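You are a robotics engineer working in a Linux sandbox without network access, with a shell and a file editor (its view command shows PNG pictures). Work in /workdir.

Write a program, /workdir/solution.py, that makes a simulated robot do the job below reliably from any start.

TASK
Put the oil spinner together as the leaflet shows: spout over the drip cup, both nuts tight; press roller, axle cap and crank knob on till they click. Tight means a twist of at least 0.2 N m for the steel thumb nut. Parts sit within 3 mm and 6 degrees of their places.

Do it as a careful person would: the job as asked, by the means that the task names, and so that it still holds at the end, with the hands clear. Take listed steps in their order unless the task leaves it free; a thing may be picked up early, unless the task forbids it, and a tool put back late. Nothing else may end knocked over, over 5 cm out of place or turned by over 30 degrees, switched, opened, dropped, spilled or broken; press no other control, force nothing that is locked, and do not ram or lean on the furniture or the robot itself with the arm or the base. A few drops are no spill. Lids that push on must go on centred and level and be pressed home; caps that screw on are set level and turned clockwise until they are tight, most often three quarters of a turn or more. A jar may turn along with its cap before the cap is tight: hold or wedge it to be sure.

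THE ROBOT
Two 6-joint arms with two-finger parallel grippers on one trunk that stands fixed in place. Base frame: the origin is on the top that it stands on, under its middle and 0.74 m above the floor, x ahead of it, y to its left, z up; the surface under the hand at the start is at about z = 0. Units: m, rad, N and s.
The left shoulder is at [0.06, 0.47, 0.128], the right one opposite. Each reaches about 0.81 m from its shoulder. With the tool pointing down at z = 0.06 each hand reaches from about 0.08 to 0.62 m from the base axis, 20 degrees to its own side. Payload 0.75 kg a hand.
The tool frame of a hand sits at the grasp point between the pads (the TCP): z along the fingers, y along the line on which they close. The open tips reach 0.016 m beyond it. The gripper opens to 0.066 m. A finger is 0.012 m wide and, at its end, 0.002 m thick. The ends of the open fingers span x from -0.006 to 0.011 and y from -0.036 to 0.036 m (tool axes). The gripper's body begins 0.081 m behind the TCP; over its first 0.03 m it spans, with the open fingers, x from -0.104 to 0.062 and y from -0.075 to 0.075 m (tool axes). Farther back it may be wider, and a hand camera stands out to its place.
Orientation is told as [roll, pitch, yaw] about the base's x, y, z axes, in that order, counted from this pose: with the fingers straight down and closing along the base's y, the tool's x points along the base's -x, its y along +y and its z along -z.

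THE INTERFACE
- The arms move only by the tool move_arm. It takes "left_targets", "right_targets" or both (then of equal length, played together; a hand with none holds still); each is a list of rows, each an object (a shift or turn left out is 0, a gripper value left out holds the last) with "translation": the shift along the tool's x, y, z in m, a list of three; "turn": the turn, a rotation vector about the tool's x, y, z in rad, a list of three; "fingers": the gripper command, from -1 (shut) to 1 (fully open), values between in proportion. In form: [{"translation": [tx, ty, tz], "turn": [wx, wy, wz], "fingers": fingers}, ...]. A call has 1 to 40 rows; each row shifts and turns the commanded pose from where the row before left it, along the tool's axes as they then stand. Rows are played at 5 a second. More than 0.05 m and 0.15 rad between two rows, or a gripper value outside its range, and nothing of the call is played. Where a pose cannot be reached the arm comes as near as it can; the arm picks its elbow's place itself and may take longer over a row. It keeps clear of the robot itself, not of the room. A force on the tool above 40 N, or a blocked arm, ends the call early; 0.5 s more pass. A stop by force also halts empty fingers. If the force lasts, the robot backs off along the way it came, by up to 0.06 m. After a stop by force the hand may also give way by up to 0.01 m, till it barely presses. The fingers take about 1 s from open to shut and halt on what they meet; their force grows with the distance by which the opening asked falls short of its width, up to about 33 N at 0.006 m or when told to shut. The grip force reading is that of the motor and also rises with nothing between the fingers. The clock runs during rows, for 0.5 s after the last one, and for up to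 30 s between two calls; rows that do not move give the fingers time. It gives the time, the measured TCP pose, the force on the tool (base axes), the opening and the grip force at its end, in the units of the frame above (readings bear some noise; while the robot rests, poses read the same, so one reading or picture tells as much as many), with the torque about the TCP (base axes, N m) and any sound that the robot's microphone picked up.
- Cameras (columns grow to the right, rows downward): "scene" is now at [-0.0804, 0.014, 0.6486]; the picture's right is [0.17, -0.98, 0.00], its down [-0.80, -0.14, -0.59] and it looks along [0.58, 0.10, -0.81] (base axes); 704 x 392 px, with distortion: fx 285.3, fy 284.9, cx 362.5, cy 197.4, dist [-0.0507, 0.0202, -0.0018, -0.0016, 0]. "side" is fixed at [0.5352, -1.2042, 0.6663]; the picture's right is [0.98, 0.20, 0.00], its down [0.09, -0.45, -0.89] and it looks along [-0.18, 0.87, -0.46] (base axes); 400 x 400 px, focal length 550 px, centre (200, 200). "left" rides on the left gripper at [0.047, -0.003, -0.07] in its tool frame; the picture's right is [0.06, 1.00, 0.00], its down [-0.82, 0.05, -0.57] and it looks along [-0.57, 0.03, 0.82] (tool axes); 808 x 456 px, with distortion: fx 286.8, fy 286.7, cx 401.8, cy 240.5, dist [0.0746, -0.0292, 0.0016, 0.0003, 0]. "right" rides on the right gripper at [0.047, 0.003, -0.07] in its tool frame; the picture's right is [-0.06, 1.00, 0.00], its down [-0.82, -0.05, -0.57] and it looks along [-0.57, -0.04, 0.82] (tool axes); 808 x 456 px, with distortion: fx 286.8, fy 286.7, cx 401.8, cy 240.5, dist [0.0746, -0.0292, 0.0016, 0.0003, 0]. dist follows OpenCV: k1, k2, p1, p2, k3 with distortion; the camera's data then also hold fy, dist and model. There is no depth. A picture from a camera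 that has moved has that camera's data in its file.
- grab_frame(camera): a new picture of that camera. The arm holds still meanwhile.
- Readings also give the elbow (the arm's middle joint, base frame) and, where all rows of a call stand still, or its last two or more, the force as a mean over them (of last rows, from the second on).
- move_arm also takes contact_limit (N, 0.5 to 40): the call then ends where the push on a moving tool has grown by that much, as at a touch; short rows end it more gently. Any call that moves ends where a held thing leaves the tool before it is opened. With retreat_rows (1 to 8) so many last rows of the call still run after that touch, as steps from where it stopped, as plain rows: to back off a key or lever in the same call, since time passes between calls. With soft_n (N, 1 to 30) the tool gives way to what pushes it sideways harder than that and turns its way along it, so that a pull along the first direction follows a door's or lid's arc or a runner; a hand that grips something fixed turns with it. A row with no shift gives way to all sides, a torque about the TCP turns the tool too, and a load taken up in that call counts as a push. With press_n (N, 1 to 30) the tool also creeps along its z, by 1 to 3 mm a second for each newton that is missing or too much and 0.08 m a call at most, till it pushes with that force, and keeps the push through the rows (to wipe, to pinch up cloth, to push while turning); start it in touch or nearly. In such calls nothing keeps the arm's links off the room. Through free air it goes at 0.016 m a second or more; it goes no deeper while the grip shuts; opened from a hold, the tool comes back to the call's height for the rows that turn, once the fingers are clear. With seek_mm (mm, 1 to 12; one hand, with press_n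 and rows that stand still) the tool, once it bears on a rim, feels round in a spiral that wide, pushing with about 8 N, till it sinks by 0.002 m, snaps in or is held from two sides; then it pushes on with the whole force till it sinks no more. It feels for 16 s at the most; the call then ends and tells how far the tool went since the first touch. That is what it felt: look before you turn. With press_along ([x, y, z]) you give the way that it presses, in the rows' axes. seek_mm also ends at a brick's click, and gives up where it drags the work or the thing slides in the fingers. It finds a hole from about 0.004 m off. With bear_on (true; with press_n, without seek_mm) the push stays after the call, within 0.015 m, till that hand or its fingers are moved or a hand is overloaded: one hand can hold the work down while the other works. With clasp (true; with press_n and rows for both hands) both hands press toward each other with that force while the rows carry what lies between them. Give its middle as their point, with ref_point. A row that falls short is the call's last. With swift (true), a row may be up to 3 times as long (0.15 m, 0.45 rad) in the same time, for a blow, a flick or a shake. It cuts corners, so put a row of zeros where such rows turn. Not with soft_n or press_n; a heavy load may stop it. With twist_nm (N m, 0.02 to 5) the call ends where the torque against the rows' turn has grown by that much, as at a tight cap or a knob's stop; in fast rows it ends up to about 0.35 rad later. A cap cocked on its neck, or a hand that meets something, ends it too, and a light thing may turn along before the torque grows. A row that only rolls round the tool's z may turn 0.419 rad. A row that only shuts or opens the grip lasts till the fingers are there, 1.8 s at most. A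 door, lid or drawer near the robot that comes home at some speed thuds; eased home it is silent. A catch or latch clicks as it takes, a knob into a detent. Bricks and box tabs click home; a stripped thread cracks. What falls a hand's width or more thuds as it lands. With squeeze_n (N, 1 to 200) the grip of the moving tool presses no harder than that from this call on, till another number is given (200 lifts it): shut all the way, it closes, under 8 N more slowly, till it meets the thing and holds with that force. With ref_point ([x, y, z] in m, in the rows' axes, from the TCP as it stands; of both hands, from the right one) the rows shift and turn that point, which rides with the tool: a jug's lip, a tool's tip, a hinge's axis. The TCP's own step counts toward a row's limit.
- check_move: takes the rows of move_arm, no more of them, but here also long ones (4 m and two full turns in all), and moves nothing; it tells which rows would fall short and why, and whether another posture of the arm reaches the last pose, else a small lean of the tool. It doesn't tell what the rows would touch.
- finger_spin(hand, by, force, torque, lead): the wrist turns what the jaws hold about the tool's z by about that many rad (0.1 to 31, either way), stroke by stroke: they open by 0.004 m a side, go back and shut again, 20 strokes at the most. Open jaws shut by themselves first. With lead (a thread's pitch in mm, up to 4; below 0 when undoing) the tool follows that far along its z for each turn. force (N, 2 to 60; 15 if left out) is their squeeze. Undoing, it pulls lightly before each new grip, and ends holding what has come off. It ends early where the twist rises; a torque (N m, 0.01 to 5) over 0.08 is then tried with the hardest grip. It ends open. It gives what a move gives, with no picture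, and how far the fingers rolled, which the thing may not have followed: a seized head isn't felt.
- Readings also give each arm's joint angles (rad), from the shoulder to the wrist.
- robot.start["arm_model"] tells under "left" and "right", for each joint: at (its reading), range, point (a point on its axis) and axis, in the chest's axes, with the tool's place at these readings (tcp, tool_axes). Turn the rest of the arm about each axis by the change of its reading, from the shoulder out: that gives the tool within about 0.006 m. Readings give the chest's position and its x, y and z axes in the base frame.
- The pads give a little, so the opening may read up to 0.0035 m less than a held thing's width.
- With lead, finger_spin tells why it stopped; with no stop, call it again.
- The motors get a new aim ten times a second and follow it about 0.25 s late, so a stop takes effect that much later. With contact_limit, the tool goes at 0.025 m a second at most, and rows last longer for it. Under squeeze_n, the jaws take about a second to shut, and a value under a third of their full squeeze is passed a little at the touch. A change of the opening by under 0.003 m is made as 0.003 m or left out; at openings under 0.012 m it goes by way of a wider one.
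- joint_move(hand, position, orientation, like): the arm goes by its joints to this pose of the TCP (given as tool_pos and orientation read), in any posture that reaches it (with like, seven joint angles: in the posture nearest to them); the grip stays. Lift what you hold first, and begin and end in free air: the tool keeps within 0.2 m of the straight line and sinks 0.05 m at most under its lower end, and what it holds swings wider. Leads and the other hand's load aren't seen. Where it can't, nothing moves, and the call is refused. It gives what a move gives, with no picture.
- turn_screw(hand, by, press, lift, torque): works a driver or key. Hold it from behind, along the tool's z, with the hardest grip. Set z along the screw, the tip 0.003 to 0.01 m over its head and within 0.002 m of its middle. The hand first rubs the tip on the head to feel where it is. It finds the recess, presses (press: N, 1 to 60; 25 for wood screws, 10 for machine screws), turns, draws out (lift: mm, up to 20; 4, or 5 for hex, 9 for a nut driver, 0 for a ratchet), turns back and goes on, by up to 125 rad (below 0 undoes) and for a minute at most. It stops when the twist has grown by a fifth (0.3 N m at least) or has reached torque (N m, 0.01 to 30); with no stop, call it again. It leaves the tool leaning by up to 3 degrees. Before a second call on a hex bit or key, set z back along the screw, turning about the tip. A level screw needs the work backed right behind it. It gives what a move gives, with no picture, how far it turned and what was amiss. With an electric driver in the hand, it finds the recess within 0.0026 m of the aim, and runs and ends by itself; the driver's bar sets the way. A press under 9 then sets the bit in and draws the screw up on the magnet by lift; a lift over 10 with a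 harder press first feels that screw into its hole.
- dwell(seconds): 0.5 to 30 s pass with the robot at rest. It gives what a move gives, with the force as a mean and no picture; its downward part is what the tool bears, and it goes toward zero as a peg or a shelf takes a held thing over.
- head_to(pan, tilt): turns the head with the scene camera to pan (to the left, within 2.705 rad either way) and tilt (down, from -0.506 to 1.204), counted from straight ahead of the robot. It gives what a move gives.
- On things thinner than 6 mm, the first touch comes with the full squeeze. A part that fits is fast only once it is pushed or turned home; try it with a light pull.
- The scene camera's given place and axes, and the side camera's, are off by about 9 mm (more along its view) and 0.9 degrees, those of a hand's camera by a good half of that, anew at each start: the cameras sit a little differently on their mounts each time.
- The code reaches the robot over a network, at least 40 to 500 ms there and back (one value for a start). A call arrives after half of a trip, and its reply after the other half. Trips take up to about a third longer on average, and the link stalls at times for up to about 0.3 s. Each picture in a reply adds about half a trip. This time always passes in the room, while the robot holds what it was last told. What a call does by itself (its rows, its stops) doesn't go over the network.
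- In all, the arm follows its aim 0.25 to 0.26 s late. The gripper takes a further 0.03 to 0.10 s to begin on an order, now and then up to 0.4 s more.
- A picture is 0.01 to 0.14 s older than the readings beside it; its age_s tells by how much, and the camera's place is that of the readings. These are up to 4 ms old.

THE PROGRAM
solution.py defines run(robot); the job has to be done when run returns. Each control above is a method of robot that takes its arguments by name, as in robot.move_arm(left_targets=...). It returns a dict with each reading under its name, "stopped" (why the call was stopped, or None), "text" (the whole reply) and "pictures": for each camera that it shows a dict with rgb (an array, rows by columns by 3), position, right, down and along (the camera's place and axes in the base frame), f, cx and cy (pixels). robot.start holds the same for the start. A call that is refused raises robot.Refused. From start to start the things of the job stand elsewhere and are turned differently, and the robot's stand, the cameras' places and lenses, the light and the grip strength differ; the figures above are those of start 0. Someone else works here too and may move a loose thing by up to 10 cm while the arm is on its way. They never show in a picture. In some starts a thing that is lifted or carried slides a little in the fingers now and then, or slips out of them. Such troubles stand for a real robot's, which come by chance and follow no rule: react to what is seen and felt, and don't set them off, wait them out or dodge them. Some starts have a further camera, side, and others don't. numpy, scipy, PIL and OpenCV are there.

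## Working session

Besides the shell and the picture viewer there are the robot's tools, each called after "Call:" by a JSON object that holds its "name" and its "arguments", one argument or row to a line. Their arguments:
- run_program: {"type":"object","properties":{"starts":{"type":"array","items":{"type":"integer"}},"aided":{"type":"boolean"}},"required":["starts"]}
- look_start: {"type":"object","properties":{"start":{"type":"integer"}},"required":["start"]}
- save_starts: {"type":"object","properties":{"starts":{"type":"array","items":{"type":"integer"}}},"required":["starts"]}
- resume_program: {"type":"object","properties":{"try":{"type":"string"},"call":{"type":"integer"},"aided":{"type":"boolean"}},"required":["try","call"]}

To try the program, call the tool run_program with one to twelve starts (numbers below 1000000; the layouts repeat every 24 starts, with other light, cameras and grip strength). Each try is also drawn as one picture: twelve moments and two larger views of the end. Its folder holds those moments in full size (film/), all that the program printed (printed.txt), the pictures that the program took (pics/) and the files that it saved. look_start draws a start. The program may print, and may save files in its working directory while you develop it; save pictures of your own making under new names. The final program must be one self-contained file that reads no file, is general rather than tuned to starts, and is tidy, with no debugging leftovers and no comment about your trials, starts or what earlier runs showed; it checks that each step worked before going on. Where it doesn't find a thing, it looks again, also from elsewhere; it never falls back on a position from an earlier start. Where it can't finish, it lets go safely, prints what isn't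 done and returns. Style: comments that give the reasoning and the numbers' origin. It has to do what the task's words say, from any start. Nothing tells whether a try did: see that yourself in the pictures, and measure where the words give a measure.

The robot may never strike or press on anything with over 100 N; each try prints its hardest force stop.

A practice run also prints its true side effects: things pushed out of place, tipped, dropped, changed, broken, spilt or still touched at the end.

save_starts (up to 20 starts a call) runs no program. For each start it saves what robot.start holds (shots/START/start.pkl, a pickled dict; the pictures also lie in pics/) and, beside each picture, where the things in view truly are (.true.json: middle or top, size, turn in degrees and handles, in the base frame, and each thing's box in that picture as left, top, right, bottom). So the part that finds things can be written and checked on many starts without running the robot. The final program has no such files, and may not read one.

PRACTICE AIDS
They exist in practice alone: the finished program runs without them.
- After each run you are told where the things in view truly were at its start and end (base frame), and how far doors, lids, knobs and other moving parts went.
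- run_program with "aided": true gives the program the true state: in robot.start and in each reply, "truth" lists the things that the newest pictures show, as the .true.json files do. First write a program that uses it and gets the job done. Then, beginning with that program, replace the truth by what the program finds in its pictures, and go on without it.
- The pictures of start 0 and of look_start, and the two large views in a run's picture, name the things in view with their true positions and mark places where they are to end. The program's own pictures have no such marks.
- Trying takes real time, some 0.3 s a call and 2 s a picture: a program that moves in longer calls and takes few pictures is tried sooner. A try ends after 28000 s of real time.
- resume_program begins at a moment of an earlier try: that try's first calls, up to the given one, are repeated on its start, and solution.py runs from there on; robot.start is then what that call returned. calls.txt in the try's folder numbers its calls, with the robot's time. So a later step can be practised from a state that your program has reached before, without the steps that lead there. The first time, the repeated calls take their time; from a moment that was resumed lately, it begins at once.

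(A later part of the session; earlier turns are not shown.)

```bash
cd /workdir; ls; ls runs | tail -20; wc -l src/*.py; cat src/h_job.py
```

```text
build.py
dev
pics
runs
shots
solution.py
src
start0
046_start15
046_start16
046_start17
047_start18
047_start19
047_start20
047_start21
047_start22
047_start23
049_start18
049_start60
049_start61
049_start62
049_start63
049_start64
050_start18
051_start18
052_start18
053_start18
054_start18
   118 src/a_head.py
   290 src/b_shapes.py
   166 src/c_vision.py
   337 src/d_find.py
   265 src/e_arm.py
   378 src/f_plan.py
   374 src/g_bench.py
   670 src/h_job.py
    12 src/i_run.py
  2610 total
# ---------------------------------------------------------------- the job

@dataclass(eq=False)
class Step:
    """One part's place. Heights are those of its foot, in mm, in the host's frame (the base's if there is none)."""

    part: Part
    x: float
    y: float
    seat: float          # where it comes to rest
    mouth: float         # where it first needs to be centred
    clear: float         # where it is well above what it goes onto
    host: Part = None
    clicks: bool = False
    steepest: float = 90    # degrees of the hand's tilt, beyond which only the pads' corners hold a low part

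    @property
    def depth(self):
        return (self.mouth - self.seat) * MM

    @property
    def lift(self):
        return (self.clear - self.seat) * MM


STEPS = [
    Step(BUSH, 0, 0, 66, 101, 121, steepest=15),
    Step(CUP, 0, CUP_RING, 14, 18, 75),
    Step(DRUM, 0, 0, 50, 76, 118),
    Step(BASKET, 0, 0, 76, 101, 145),
    Step(LID, 0, 0, 48.5, 96, 115, BASKET),
    Step(SLEEVE, -POST, 0, 108, 168, 188),
    Step(SLEEVE, POST, 0, 108, 168, 188),
    Step(BAR, 0, 0, 148, 172, 191),
    Step(NUT, -POST, 0, 165.4, 168, 188),
    Step(NUT, POST, 0, 165.4, 168, 188),
    Step(WHEEL, AXLE, 0, 10, 41, 58, BAR),
    Step(ROLLER, 0, 0, 11, 24, 43, BAR, clicks=True, steepest=30),
    Step(CAP, AXLE, 0, 33, 41, 59, BAR, clicks=True, steepest=30),
    Step(KNOB, CRANK, 0, 11, 25, 45, WHEEL, clicks=True)]

HOVER = 3.5 * MM    # over a pin while the part is centred; heights are known to about 1.5 mm
NEARLY_DOWN = 6.5 * MM    # the arm trails its aim by up to 5 mm; a part that is let go falls the rest
PITCH, BAR_TOP = 1.25 * MM, 158 * MM    # of the studs' thread; where the nuts end
# Twists in N m: of a nut that meets the bar, of a tight one, at which the pads slip on it, and the most to give it.
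SNUG, TIGHT, SLIPPING, FIRM = 0.12, 0.21, 0.26, 0.28
WRIST_FRICTION = 0.05                   # N m; what the last joint reads while it turns a loose nut
INSET = 3 * MM                          # from the tool's axis to the middle of the pads
ATTEMPTS = 12


@dataclass(eq=False)
class Load:
    """A part in the fingers. Frames are in the tool's frame."""

    part: Part
    pose: np.ndarray
    shown: np.ndarray = None    # the pose that fits its picture best, which is off a little but shows any slip
    support: float = 0.0        # of that fit
    view: View = None           # that picture


def slides_of(part):
    """The ways in which the part may move between the pads, in their frame."""
    if part is DRUM:    # a thin, curved wall also rolls and swivels
        roll, lean, swivel, z = grid(span(-4, 4, 1) * DEG, span(-6, 6, 3) * DEG, span(-7, 7, 1) * DEG,
                                     span(-2, 10, 1.5) * MM)
        return shift(z=z) @ spin(X, roll) @ spin(Y, lean) @ spin(Z, swivel)
    most = 51 if part.radius < 20 * MM else 30    # a small part may be cocked by a pin that it has landed on
    lean, x, z = grid(span(-most, most, 3) * DEG, span(-4.5, 4.5, 1.5) * MM, span(-3, 11, 1) * MM)
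    return shift(x, 0, z) @ spin(Y, lean)


def likeliest_aim(misses, sight):
    """Where to try a part next, given the places (x, y, height over the pin) where it has landed on its pin.

    It goes on from within about 1.2 mm. From within 3 mm it sinks onto the pin's taper, the deeper the nearer.
    The first aim is least sure along the camera's line of sight.
    """
    steps = span(-6, 6, 0.25) * MM
    places = np.column_stack(grid(steps, steps))
    apart = length(places[:, None] - misses[:, :2])
    tops = misses[:, Z] + 1.2 * np.clip(3 * MM - apart, 0, 2 * MM)
    stray = len(misses) * tops.var(1) / (0.7 * MM) ** 2 + (tops.mean(1) / (1.5 * MM)) ** 2
    odds = ((1 - 0.8 * np.exp(-(apart / (1.2 * MM)) ** 4)).prod(1) * (1 + stray / 5) ** -3
            / (1 + (length(places - 0.35 * np.outer(places @ sight, sight)) / (2 * MM)) ** 2) ** 2)
    return places[cv2.GaussianBlur(odds.reshape(len(steps), -1), (0, 0), 3).argmax()]


class Job(Bench):
    def __init__(self, robot):
        super().__init__(robot)
        self.failed = []        # tool poses at which something went wrong

    def seat_of(self, step, fitted=None):
        """The part's frame when fitted, in the base's frame."""
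        host = next((thing.pose for thing in fitted or self.fitted if thing.part is step.host), EYE)
        return host @ shift(step.x * MM, step.y * MM, step.seat * MM)

    def nearest(self, things, step, seat):
        return min((thing for thing in things if thing.part is step.part), default=None,
                   key=lambda thing: length(thing.middle - (self.base @ seat)[:3, 3]))

    # ------------------------------------------------------------ measuring

    def measure_grip(self, arm, view):
        """Notes how the part sits in the fingers just after they have shut on it.

        One picture tells the lean of a small part badly, so that is taken over from how it stood on the table.
        The drum's thin wall rights itself between the pads, but the drum is large enough to show its lean.
        """
        held = arm.held
        pad, expected = view.tool @ shift(*pad_of(held.part)), view.tool @ held.pose
        if held.part is DRUM:
            pose = view.best_motion(DRUM.body, expected, pad @ slides_of(DRUM) @ inv(pad))
            found = fit([view], DRUM.body, pose, (2, 1, 5, 0.5, 1, 1), reach=4, expected=expected, pivot=pad)
        else:
            found = fit([view], held.part.body, expected, (0.2, 0.3, 0.5, 1.5, 0.7, 0.5), reach=9, pivot=pad)
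        free = fit([view], held.part.body, found.pose, (3, 6, 3, 3, 1, 3), reach=4, pivot=pad)
        note("grip", held.part.name, found.support, found.count, step_of(inv(pad) @ found.pose @ inv(expected) @ pad) / np.repeat([DEG, MM], 3),
             "free", free.support, step_of(inv(pad) @ free.pose @ inv(found.pose) @ pad) / np.repeat([DEG, MM], 3))
        show(view, [(held.part.body, found.pose)])
        held.pose, held.shown = inv(view.tool) @ found.pose, inv(view.tool) @ free.pose
        held.support, held.view = free.support, view

    def track_load(self, arm, view):
        """Brings the held part's pose up to date if it has slid in the fingers; gives the angle that it turned."""
        held, body = arm.held, arm.held.part.body
        if arm.has_lost_load:
            raise Mishap(f"the {held.part.name} has left the fingers")
        pad, before = view.tool @ shift(*pad_of(held.part)), view.tool @ held.shown
        now = fit([view], body, before, (3, 6, 3, 3, 1, 3), reach=6, pivot=pad)
        if now.support < 0.8 * held.support:
            slid = view.best_motion(body, before, pad @ slides_of(held.part) @ inv(pad))
            other = fit([view], body, slid, (3, 3, 3, 2, 1, 2), reach=4, pivot=pad)
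            note("   wide", now.support, other.support, step_of(inv(pad) @ other.pose @ inv(before) @ pad) / np.repeat([DEG, MM], 3))
            now = other if other.support > now.support + 0.12 else now
        points, pixels, normals = view.outline(body, before)
        moved = ((view.project(apply(inv(view.pose) @ now.pose @ inv(before), points)) - pixels) * normals).sum(1)
        # The fit also wanders as light and background change. So the edges that it says have moved are asked.
        gaps, strengths = held.view.edges_near(pixels, normals, 2)
        telling = (abs(moved) > 1.5) & (strengths > 0.3)
        stayed, went = (view.has_edge(pixels + (gaps + way)[:, None] * normals, normals)[telling].sum()
                        for way in (0, moved))
        note("slip?", held.part.name, now.support, np.sqrt(np.mean(moved ** 2)), step_of(inv(pad) @ now.pose @ inv(before) @ pad) / np.repeat([DEG, MM], 3), arm.opening / MM, "votes", len(points), telling.sum(), stayed, went)
        if telling.mean() < 0.3 or went < 1.5 * stayed + 0.05 * len(points):
            return 0.0
        note("SLIPPED")
        slide = inv(view.tool) @ now.pose @ inv(held.shown)
        held.pose, held.shown, held.support, held.view = slide @ held.pose, slide @ held.shown, now.support, view
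        return length(step_of(slide)[:3])

    def measure_wheel(self):
        """The wheel turns freely, so its crank pin is looked for anew."""
        wheel = next(thing for thing in self.fitted if thing.part is WHEEL)
        for _ in range(3):
            seen, others = Thing(WHEEL, self.base @ wheel.pose), self.around(wheel)
            orient(seen, [self.look_closely(seen, WHEEL.mark, EYE[None], others)], others)
            note("wheel", seen.oriented, step_of(inv(self.base @ wheel.pose) @ seen.pose) / np.repeat([DEG, MM], 3))
            wheel.pose = wheel.pose @ spin(Z, yaw_of(inv(self.base @ wheel.pose) @ seen.pose))
            if seen.oriented:
                break

    def sight_fitted(self, view, step):
        """The latest fitted part as the view shows it: in its seat or higher up its pin. And how much higher."""
        thing = self.fitted[-1]
        self.track_base([view], Body())
        seat, others = self.base @ thing.pose, Body().joined(self.things(thing))
        higher = view.best_motion(step.part.body, seat, shift(z=span(0, step.depth + 10 * MM, 0.5 * MM)), others)
        found, other = (fit([view], step.part.body, pose, (1, 1, 0.01, 0.7, 0.7, 1.5), others, reach=4)
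                        for pose in (seat, higher))
        note("   heights", found.support, other.support, (inv(seat) @ found.pose)[Z, 3] / MM, (inv(seat) @ other.pose)[Z, 3] / MM)
        found = other if other.support > found.support + 0.08 else found    # it was felt to go down
        foot = np.zeros((1, 3))
        if step.part is CUP:    # no pin holds it upright, so one side may stand on the ring
            top, foot = seat @ shift(z=CUP.height), ring(CUP.radius, 0, 12)[0]
            found = max((fit([view], CUP.body, shift(*start) @ seat, (6, 6, 0.01, 2, 2, 2), others, reach, seat, top)
                         for start in ring(1.5 * MM, 0, 6)[0] for reach in (3, 9)), key=lambda found: found.support)
        seen = Thing(step.part, found.pose, thing.merit * merit_of(view, step.part, found, others, LENIENT))
        note("seated", step.part.name, seen.merit, found.support, found.count, step_of(inv(seat) @ found.pose) / np.repeat([DEG, MM], 3))
        show(view, [(step.part.body, found.pose), (self.assembly(thing), self.base)])
        return seen, apply(inv(seat) @ found.pose, foot)[:, Z].max()

    # ------------------------------------------------------------ taking and putting down

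    def take(self, thing, move, lift):
        arm, part = move.arm, thing.part
        self.approach(arm, thing.pose @ move.grasp, lift, open_for(part))
        self.measure(thing, arm.look())
        arm.glide(thing.pose @ move.grasp)
        self.measure(thing, arm.look())
        if length(arm.settle(thing.pose @ move.grasp, pad_of(part), 1.5 * MM)) > 4.5 * MM:
            raise Mishap(f"the hand does not get to the {part.name}")
        arm.grip(0, squeeze_n=part.squeeze)
        self.tumbled.add(part)
        note("gripped", part.name, arm.opening / MM, arm.reading("finger_force"))
        if not max(part.width / 2, part.width - 4) < arm.opening / MM < part.width + 2:
            thing.sure = False
            raise Mishap(f"the fingers did not shut on the {part.name}")
        grip = inv(arm.pose) @ thing.pose
        self.loose.remove(thing)
        arm.held, arm.moves = Load(part, shift(y=-apply(grip @ move.grasp, pad_of(part))[Y]) @ grip), 0
        self.measure_grip(arm, arm.look())
        arm.withdraw()

    def let_go(self, arm):
        arm.grip(open_for(arm.held.part))
        arm.held, arm.moves = None, 0
        arm.withdraw()

    def shed(self, arm):
        """Lets go, just above the table, of a part that sits too askew to be stood up. It will be looked for."""
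        part, grip = arm.held.part, DOWNWARD @ arm.held.pose
        lowest = min(apply(grip, part.body.cloud)[:, Z].min(), apply(DOWNWARD, hand_corners(0)[0])[:, Z].min())
        grasps = spin(Z, HEADINGS[:, None]) @ shift(*-apply(grip, part.centre)[:2], 2 * MM - lowest) @ DOWNWARD
        router = Router.for_given(arm, grasps, self.failed)
        stop, grasp, price = router.cheapest_of(router.spots(self.room(), [UPRIGHT]))
        if not np.isfinite(price):
            raise Mishap(f"no place to put the {part.name} down")
        self.approach(arm, stop.pose @ grasp, stop.lift)
        arm.glide(stop.pose @ grasp, 0.3, free=False)
        self.lose(part, stop.pose[:3, 3])
        self.let_go(arm)

    def set_down(self, arm, target=None):
        """Puts the held part on the table, at the target or wherever it suits."""
        part, router = arm.held.part, Router.for_held(arm, self.failed)
        stop, grasp, price = router.cheapest_of([router.stop(target, self.room())] if target is not None else [])
        if price > 2 * REGRIP:
            stop, grasp, price = router.cheapest_of(router.spots(self.room(), part.rests))
        if not np.isfinite(price):
            self.shed(arm)
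            raise Mishap(f"the {part.name} could not be stood up")
        pose = stop.pose @ grasp @ arm.held.pose
        self.approach(arm, pose @ inv(arm.held.pose), stop.lift)
        self.track_load(arm, arm.look())
        arm.glide(shift(z=4 * MM) @ pose @ inv(arm.held.pose))
        arm.glide(shift(z=-1.5 * MM) @ pose @ inv(arm.held.pose), 0.2, free=False)
        self.loose.append(Thing(part, pose))
        self.let_go(arm)
        self.measure(self.loose[-1], arm.look())
        return self.loose[-1]

    def ease_out(self, thing):
        """Lifts a thing on its side to a better place if it lies too near something for the usual grips."""
        room, router = self.room(thing).above(thing.bottom), Router.for_loose(self.arms, thing, self.failed)
        usual = router.cheapest_of([router.stop(thing.pose, room)])[2]
        if usual > REGRIP:
            router = Router.for_awkward(self.arms, thing.part, self.failed)
            stop, grasp, price = router.cheapest_of([router.stop(thing.pose, room)])
            note("awkward", thing.part.name, usual, price, tilt_of(thing.pose @ grasp) / DEG, apply(grasp, pad_of(thing.part)) / MM)
            if price < usual - 2:
                arm = self.arms[stop.prices.min((1, 2)).argmin()]
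                self.take(thing, Move(arm, grasp, None, False), stop.lift)
                return self.set_down(arm)
        return thing

    def bring(self, thing, step):
        """Gets the thing into a hand that can fit it; gives the last move."""
< truncated lines 300-431 >
...step_of(inv(seat()) @ arm.pose @ held.pose) / np.repeat([DEG, MM], 3), arm.reading("contact_force"))
        # A part that binds on its pins is righted and worked down by small moves and twists, under a light push.
        for k, way in enumerate(np.arange(12) * 135 * DEG):
            if part is not DRUM and height() > (NEARLY_DOWN - MM if step.clicks else 3 * MM):
                lean, middle = step_of(inv(seat()) @ arm.pose @ held.pose)[:2], (place()[:2] + aside) / 2
                wish = nudge(np.r_[-lean, (-1) ** k * 1.2 * DEG, middle + 2.3 * MM * np.array([np.cos(way), np.sin(way)]),
                                   max(height() - 10 * MM, -2 * MM)])
                arm.glide(seat() @ wish @ inv(held.pose), 0.3, free=False)
                note("JIGGLE", way / DEG, step_of(inv(seat()) @ arm.pose @ held.pose) / np.repeat([DEG, MM], 3), arm.reading("contact_force"))
        # The fork leaves the spout two degrees either way, and holds it 13 mm up if it lands on a prong.
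        for turn in np.array([3, -3, 6, -6, 9, -9]) * DEG:
            if part is DRUM and height() > NEARLY_DOWN:
                note("FORK", turn / DEG)
                arm.glide(tool_at(18 * MM), 0.3, free=False)
                heading = turn
                arm.glide(tool_at(18 * MM), 0.2, free=False)
                arm.glide(tool_at(0), 0.2, free=False)
        if height() > NEARLY_DOWN:
            raise Mishap(f"the {part.name} does not go all the way down")
        if step.clicks:
            self.press(arm, tool_at(0, aside))

    def press(self, arm, home):
        """Aims deeper and deeper below the home pose until the part clicks; the wrist is kept from giving way."""
        wish = home
        while "snap" not in self.link.heard:
            if arm.reading("contact_force")[Z] > 34 or (home - wish)[Z, 3] > 60 * MM or self.link.reply["stopped"]:
                raise Mishap(f"the {arm.held.part.name} does not click")
            righting = nudge(np.r_[0.5 * step_of(home @ inv(arm.pose))[:3], 0, 0, -4 * MM])
            wish = about(apply(wish @ arm.held.pose, (0, 0, 0)), righting) @ wish
            arm.drive(arm.solve(wish)[0], free=False)
            note("press", (home - wish)[Z, 3] / MM, step_of(inv(home @ arm.held.pose) @ arm.pose @ arm.held.pose) / np.repeat([DEG, MM], 3), arm.reading("contact_force"))
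        arm.drive(arm.solve(home)[0], free=False)

    def tighten(self, step, arm=None, tilt=0.0):
        """Screws the latest nut down in strokes: the one that the arm has just set on, or one let go half way."""
        nut, opening = self.fitted[-1], open_for(NUT)
        room, seat = self.room(nut), self.base @ self.seat_of(step)
        if arm is None:
            number, k = divmod(self.wrench_prices(TILTS, room, seat).argmin(), len(TILTS))
            arm, tilt = self.arms[number], TILTS[k]
        grasp, upright = wrench_at(tilt), tilt == 0
        high, low = free_arc(arm, room, seat, grasp)
        if high - low < 0.65:
            raise Mishap("there is no room to turn the nut")

        def hand(heading, rise=0.0, inset=0.0):
            return self.base @ nut.pose @ spin(Z, heading) @ shift(z=rise) @ grasp @ shift(-inset)

        def heading():
            return low - 0.2 + (yaw_of(inv(self.base @ nut.pose) @ arm.pose @ inv(grasp)) - low + 0.2) % (2 * np.pi)

        def swing(end, rate, rise=0.0, inset=0.0):
            start = heading()
            path = arm.solve(hand(start + eased(int(abs(end - start) / rate) + 2) * (end - start), rise, inset))[0]
            if upright and not rise:    # only the last joint has to move
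                path = np.c_[np.tile(arm.angles[:5], (len(path), 1)), path[:, 5]]
            return path

        def turns_left():
            return (nut.pose[Z, 3] - BAR_TOP) / PITCH

        def twist():
            """Only the torque about the tool's own axis is free of the other joints' friction."""
            axis = arm.pose[:3, Z]
            return (-axis @ arm.reading("wrist_torque") - WRIST_FRICTION) / -axis[Z]

        def give_way():
            """The nut centres the shut fingers. If that pulls the hand aside, the base is not where it was thought."""
            aside = (inv(hand(heading())) @ arm.pose)[Y, 3]
            self.base = shift(*0.6 * aside * arm.pose[:2, Y]) @ self.base

        def sight_nut():
            """The strokes of a tilted hand can drag the base along."""
            view, others = arm.look(), Body().joined(self.things(nut))
            seen = weigh(view, Thing(NUT, self.base @ nut.pose), others, 3, height=1)
            note("   nut", seen.merit, (seen.pose - self.base @ nut.pose)[:3, 3] / MM)
            if seen.merit < 0.7 * CONVINCING:
                raise Mishap("the nut is not to be seen on its stud")
            self.base = shift(*0.7 * (seen.pose - self.base @ nut.pose)[:2, 3]) @ self.base

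        def regrip(room_needed, inset=0.0):
            arm.grip(opening)
            if heading() - low < room_needed and upright:
                arm.drive(swing(high, 0.4))
            elif heading() - low < room_needed:
                arm.drive(np.vstack([arm.straight(hand(heading(), 18 * MM)), swing(high, 0.13, 18 * MM)]))
                sight_nut()
                arm.glide(hand(high), 0.3)
            for _ in range(3):
                miss = arm.settle(hand(min(heading(), high), inset=inset), pad_of(SPUN_NUT), 0.7 * MM, 4 * DEG)
                if length(miss) < 3 * MM:
                    break
            else:
                raise Mishap("the hand does not get to the nut")
            arm.grip(0)
            note("   regrip", miss / MM, arm.opening / MM, arm.reading("wrist_torque"))
            if abs(arm.opening / MM - NUT.width) > 3:
                nut.merit /= 2    # it now takes a clearer picture to believe that it is there
                raise Mishap("the fingers did not shut on the nut")
            give_way()

        def stroke(turn, rise=0.0):
            """Whether the nut has met resistance."""
            start = heading()
            path = swing(max(start - turn, low), 0.4 if upright and turn > 1 and not rise else 0.12, rise)
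            stopped = arm.drive(path, free=False, twist_nm=SNUG)["stopped"]
            nut.pose[Z, 3] = max(nut.pose[Z, 3] - (start - heading()) / (2 * np.pi) * PITCH, BAR_TOP)
            note("stroke", start - heading(), turns_left(), (stopped or "")[:50], twist(), arm.reading("wrist_torque"), arm.reading("contact_force"),
                 step_of(inv(hand(heading())) @ arm.pose) / np.repeat([DEG, MM], 3), arm.opening / MM)
            give_way()
            return bool(stopped) or twist() > SNUG

        def wring():
            """Turns on in small steps, over one of the nut's twelve flats at most; gives the greatest twist.

            The pads slip at 0.26 N m or more, and then the nut rolls along them. So it is held in their middle.
            A tilted hand feels the twist badly, but it does feel a corner of the nut push the pads 0.7 mm apart.
            """
            regrip(0.6, INSET)
            start, most, widths = heading(), 0.0, [arm.opening]
            for turn in span(0.075, 0.6, 0.075):
                stopped = arm.drive(swing(start - turn, 0.1, inset=INSET), free=False)["stopped"]
                note("   wring", start - heading(), twist(), arm.reading("wrist_torque"), arm.reading("contact_force"), step_of(inv(hand(heading(), inset=INSET)) @ arm.pose)[3:] / MM, arm.opening / MM)
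                if stopped or arm.opening < widths[0] - 2 * MM:
                    break
                widths.append(arm.opening)
                if min(np.ptp(widths), np.diff(widths).clip(0).sum()) > 0.6 * MM:
                    return max(most, SLIPPING)
                slipping, most = twist() < most + 0.01, max(twist(), most)
                if most > FIRM or (slipping and most > TIGHT + 0.03):
                    break
            return most

        if arm.held:    # the first stroke is made as the nut was carried, pressing lightly for the thread to catch
            grasp, arm.held = spin(Z, -yaw_of(inv(grasp @ arm.held.pose))) @ inv(arm.held.pose), None
            stroke(2 * np.pi, -3 * MM)
            grasp = wrench_at(tilt)
            regrip(0.3)
        else:
            self.approach(arm, hand(high), step.lift, opening)
            sight_nut()
            arm.glide(hand(high), 0.3)
            regrip(0)
        # The last third of a turn is made in short strokes. The thread may have caught up to two turns late.
        wrings = []
        for _ in range(int(turns_left() * 2 * np.pi / (high - low)) + 40):
            if heading() - low < 0.3:
                regrip(0.3)
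            if stroke(max((turns_left() - 0.35) * 2 * np.pi, 0.5)):
                for _ in range(2 if turns_left() < 1 else 0):
                    wrings.append(wring())
                    if wrings[-1] > FIRM or sum(most > TIGHT for most in wrings) > 1:
                        arm.grip(opening)
                        arm.withdraw()
                        return self.follow_base()    # the twist may have turned it
                regrip(0.6)
        raise Mishap("the nut does not get tight")

    def place(self, step):
        """Fetches the step's part and puts it in its place; a nut is screwed down, too."""
        self.recount()
        if step.host is WHEEL:
            self.measure_wheel()
        part, seat = step.part, self.base @ self.seat_of(step)
        thing = self.nearest(self.loose, step, self.seat_of(step))
        if thing is None:
            raise Mishap(f"the {part.name} is nowhere to be seen")
        aside, rise = length((thing.pose - seat)[:2, 3]), (thing.pose - seat)[Z, 3]
        if part is NUT and aside < 6 * MM and -10 * MM < rise < 1.5 * MM and lean_of(thing.pose) < 10 * DEG:
            self.loose.remove(thing)    # it is on its thread after all, and must not be pulled at
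            self.fitted.append(Thing(part, shift(z=rise) @ self.seat_of(step)))
            return self.tighten(step)
        move = self.bring(thing, step)
        arm, heading = move.arm, 0.0
        if part is NUT:
            heading = free_arc(arm, self.room(), seat, wrench_at(tilt_of(move.grasp)))[0] - yaw_of(move.grasp @ DOWNWARD)
        elif part.is_round:
            router = Router.for_held(arm, self.failed)
            _, grasp, price = router.cheapest_of([router.stop(seat, self.room(), step.lift)])
            if not np.isfinite(price):
                raise Mishap(f"the {part.name} cannot be fitted with this grip")
            heading = yaw_of(grasp @ arm.held.pose)
        self.link.heard = ""
        try:
            self.mount(arm, step, heading)
        except Mishap:
            if arm.errand and arm.has_lost_load:    # it may have dropped onto its pin; the check will tell
                self.fitted.append(Thing(part, self.seat_of(step)))
            raise
        self.fitted.append(Thing(part, self.seat_of(step)))
        if part is NUT:    # its twist is proof enough that it sits
            self.tighten(step, arm, tilt_of(move.grasp))
        else:
            self.let_go(arm)
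            self.check(step, arm.look())

    def check(self, step, view=None):
        """Makes sure that the part sits in its place; else it counts as a loose one again."""
        thing, sights = self.fitted[-1], []
        for attempt in range(3):
            if attempt == 1:
                self.follow_base()
            placed = Thing(step.part, self.base @ thing.pose)
            view = view or self.look_closely(placed, step.part.body, EYE[None], self.around(thing))
            sights.append(self.sight_fitted(view, step))
            seen, rise = sights[-1]
            if seen.merit > 0.8 * CONVINCING and rise < 3.5 * MM:    # heights are seen to about 2.5 mm
                break
            view = None
        else:
            note("NOT SEATED")
            self.fitted.pop()
            seen, rise = max(sights, key=lambda sight: sight[0].merit)
            if seen.merit > CONVINCING:
                self.loose.append(seen)
            self.lose(step.part, seen.middle)
            raise Mishap(f"the {step.part.name} does not sit in its place")
        if step.part is DRUM:
            view = self.look_closely(placed, DRUM.mark, EYE[None], self.around(thing))
            orient(placed, [view], self.around(thing))
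            note("drum yaw", placed.oriented, step_of(inv(self.base @ thing.pose) @ placed.pose) / np.repeat([DEG, MM], 3))
            if placed.oriented and abs(yaw_of(inv(self.base) @ placed.pose)) > 12 * DEG:    # beside the fork
                self.fitted.pop()
                self.loose.append(placed)
                raise Mishap("the spout is not over the cup")

    def do(self, step):
        """Does the step, or what is left of it."""
        if len(self.fitted) > STEPS.index(step):
            self.check(step)
            if step.part is NUT:
                self.tighten(step)
            elif step.clicks and "snap" not in self.link.heard:
                self.loose.append(Thing(step.part, self.base @ self.fitted.pop().pose))
        if len(self.fitted) == STEPS.index(step):
            self.place(step)

    # ------------------------------------------------------------ when things go wrong

    def recount(self):
        """Searches for the parts that are neither fitted nor known to lie somewhere."""
        missing = [step.part for step in STEPS]
        for thing in self.loose + self.fitted:
            missing.remove(thing.part)
        if missing:
            self.search(missing)

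    def clear_hands(self):
        """Gets both hands empty and up in the free air."""
        for arm in self.arms:
            if arm.has_lost_load:
                self.lose(arm.held.part, arm.pose[:3, 3])
                arm.held = None
            if arm.errand:
                self.failed.append(arm.errand[0])
                if not arm.held:
                    arm.grip(min(max(arm.opening + 2 * PLAY, 40 * MM), FULL_OPENING))
                arm.withdraw(free=False)
            if arm.held:
                thing = self.set_down(arm)
                thing.oriented = thing.part.mark is None
        if self.base is not None:
            self.go_home()

    def persist(self, action, *arguments):
        """Whether the action has worked in the end. After a mishap it begins anew with clear hands."""
        for attempt in range(ATTEMPTS):
            try:
                if attempt:
                    self.clear_hands()
                if attempt and self.head is not None:
                    self.follow_base()
                action(*arguments)
                return True
            except (Mishap, ValueError, LookupError) as trouble:    # the last two from a picture that shows nothing
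                print(f"Trouble: {trouble}.")
                note("MISHAP", trouble, "" if isinstance(trouble, Mishap) else traceback.format_exc())
        return False
```

```bash
cd /workdir; sed -n 296,435p src/h_job.py
```

```text
    def make_way(self):
        """Moves to free places those parts that the growing spinner would box in before their turn comes."""
        self.recount()
        fitted, waiting = [], list(self.loose)
        for step in STEPS:
            seat = self.seat_of(step, fitted)
            thing = self.nearest(waiting, step, seat)
            if thing:
                waiting.remove(thing)
                spinner = [(BASE, self.base)] + [(other.part.body, self.base @ other.pose) for other in fitted]
                router = Router.for_loose(self.arms, thing, self.failed)
                later = self.room(things=spinner + [(other.part.body, other.pose) for other in waiting])
                price = router.cheapest_of([router.stop(thing.pose, later)])[2]
                note("later", thing.part.name, price)
                if price > 4 and router.cheapest_of([router.stop(thing.pose, self.room(thing))])[2] < price - 1:
                    if not thing.oriented and thing.lean:
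                        self.inspect(thing)
                    start = router.stop(thing.pose, self.room(thing))
                    goal = router.stop(self.base @ seat, self.room(things=spinner + self.things(thing)[1:]), step.lift)
                    move = router.first_move(start, goal, direct=False)
                    if move:
                        self.take(thing, move, start.lift)
                        waiting.append(self.set_down(move.arm, move.target))
                        waiting[-1].oriented = thing.oriented
            fitted.append(Thing(step.part, seat))

    # ------------------------------------------------------------ fitting

    def mount(self, arm, step, heading):
        """Centres the held part over its place and lowers it there."""
        held, part, drift = arm.held, step.part, np.zeros(2)

        def seat():
            return shift(*drift) @ self.base @ self.seat_of(step) @ spin(Z, heading)

        def tool_at(height, aside=(0, 0)):
            return seat() @ shift(*aside, height) @ inv(held.pose)

        def place():
            return (inv(seat()) @ arm.pose @ held.pose)[:3, 3]

        def height():
            return place()[Z]

        def measure():
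            """Whether the hand's camera makes out the base past the part.

            What is left of the arm's errors shows as a drift of the spinner round the seat, and is allowed for.
            """
            view = arm.look()
            if self.track_load(arm, view) > 8 * DEG:    # more than the way in was planned for
                raise Mishap(f"the {part.name} has turned in the fingers")
            screen = Body().joined([(part.body, view.tool @ held.pose)])
            seen = self.track_base([view], screen)
            pivot = self.base @ self.seat_of(step)
            near = fit([view], self.assembly(), self.base, (0.01, 0.01, 0.2, 1.5, 1.5, 1), screen, pivot=pivot)
            drift[:] = (near.pose @ self.seat_of(step) - pivot)[:2, 3] * (near.support > 0.4)
            note("   drift", near.support, near.count, (near.pose @ self.seat_of(step) - pivot)[:3, 3] / MM)
            show(view, [(part.body, view.tool @ held.pose), (self.assembly(), near.pose)])
            note("   off", step_of(inv(seat()) @ view.tool @ held.pose) / np.repeat([DEG, MM], 3))
            return seen

        self.approach(arm, tool_at(0), step.lift)
        if not measure() and self.spot_base():
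            raise Mishap("the base has been moved")
        # Aiming 9 mm down the pin presses with some 10 N if the part lands on top, which its grip still bears.
        # A part that has gone on trails that aim by up to 2.5 mm; one that has not stays on the pin's taper.
        entered = max(step.depth - 5.5 * MM, min(step.depth, 4 * MM))
        aside, misses = (0, 0), []
        for _ in range(10):
            arm.glide(tool_at(step.depth + 2 * HOVER, aside), 0.3)    # a long way down may overshoot by 6 mm
            measure()
            miss = arm.settle(tool_at(step.depth + HOVER, aside), held.pose[:3, 3], 0.7 * MM,
                              (2 if part.is_round else 0.3) * DEG)
            note("settled", length(miss[:2]) / MM, (height() - step.depth) / MM)
            if length(miss[:2]) > 1.3 * MM:    # it has sunk onto the pin on its way
                note("RESETTLE")
                continue
            arm.glide(tool_at(max(step.depth - 9 * MM, -2 * MM), aside), 0.15, free=False)
            note("in", (height() - step.depth) / MM, step_of(inv(seat()) @ arm.pose @ held.pose) / np.repeat([DEG, MM], 3), arm.reading("contact_force"))
            if entered < height() < step.depth - 2.5 * MM:    # on the taper, or only trailing: the same push tells
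                aside = place()[:2]
                arm.glide(tool_at(height() - 8 * MM, aside), 0.15, free=False)
                note("in2", (height() - step.depth) / MM, step_of(inv(seat()) @ arm.pose @ held.pose) / np.repeat([DEG, MM], 3), arm.reading("contact_force"))
            if height() < entered:
                break
            note("BLOCKED")
            misses.append(place() - (0, 0, step.depth))
            arm.glide(tool_at(step.depth + 3 * HOVER, aside), 0.3)
            aside = likeliest_aim(np.array(misses), unit((inv(seat()) @ arm.pose)[:2, X]))
        else:
            raise Mishap(f"the {part.name} does not go onto its pin")
        if step.depth > 8 * MM:
            arm.glide(tool_at(0, aside), 0.2, free=False)
            note("down", step_of(inv(seat()) @ arm.pose @ held.pose) / np.repeat([DEG, MM], 3), arm.reading("contact_force"))
        # A part that binds on its pins is righted and worked down by small moves and twists, under a light push.
        for k, way in enumerate(np.arange(12) * 135 * DEG):
            if part is not DRUM and height() > (NEARLY_DOWN - MM if step.clicks else 3 * MM):
                lean, middle = step_of(inv(seat()) @ arm.pose @ held.pose)[:2], (place()[:2] + aside) / 2
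                wish = nudge(np.r_[-lean, (-1) ** k * 1.2 * DEG, middle + 2.3 * MM * np.array([np.cos(way), np.sin(way)]),
                                   max(height() - 10 * MM, -2 * MM)])
                arm.glide(seat() @ wish @ inv(held.pose), 0.3, free=False)
                note("JIGGLE", way / DEG, step_of(inv(seat()) @ arm.pose @ held.pose) / np.repeat([DEG, MM], 3), arm.reading("contact_force"))
        # The fork leaves the spout two degrees either way, and holds it 13 mm up if it lands on a prong.
        for turn in np.array([3, -3, 6, -6, 9, -9]) * DEG:
            if part is DRUM and height() > NEARLY_DOWN:
                note("FORK", turn / DEG)
                arm.glide(tool_at(18 * MM), 0.3, free=False)
                heading = turn
                arm.glide(tool_at(18 * MM), 0.2, free=False)
                arm.glide(tool_at(0), 0.2, free=False)
        if height() > NEARLY_DOWN:
            raise Mishap(f"the {part.name} does not go all the way down")
        if step.clicks:
            self.press(arm, tool_at(0, aside))

    def press(self, arm, home):
        """Aims deeper and deeper below the home pose until the part clicks; the wrist is kept from giving way."""
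        wish = home
        while "snap" not in self.link.heard:
            if arm.reading("contact_force")[Z] > 34 or (home - wish)[Z, 3] > 60 * MM or self.link.reply["stopped"]:
                raise Mishap(f"the {arm.held.part.name} does not click")
            righting = nudge(np.r_[0.5 * step_of(home @ inv(arm.pose))[:3], 0, 0, -4 * MM])
            wish = about(apply(wish @ arm.held.pose, (0, 0, 0)), righting) @ wish
            arm.drive(arm.solve(wish)[0], free=False)
            note("press", (home - wish)[Z, 3] / MM, step_of(inv(home @ arm.held.pose) @ arm.pose @ arm.held.pose) / np.repeat([DEG, MM], 3), arm.reading("contact_force"))
        arm.drive(arm.solve(home)[0], free=False)

    def tighten(self, step, arm=None, tilt=0.0):
        """Screws the latest nut down in strokes: the one that the arm has just set on, or one let go half way."""
        nut, opening = self.fitted[-1], open_for(NUT)
        room, seat = self.room(nut), self.base @ self.seat_of(step)
        if arm is None:
            number, k = divmod(self.wrench_prices(TILTS, room, seat).argmin(), len(TILTS))
            arm, tilt = self.arms[number], TILTS[k]
        grasp, upright = wrench_at(tilt), tilt == 0
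        high, low = free_arc(arm, room, seat, grasp)
        if high - low < 0.65:
            raise Mishap("there is no room to turn the nut")
```

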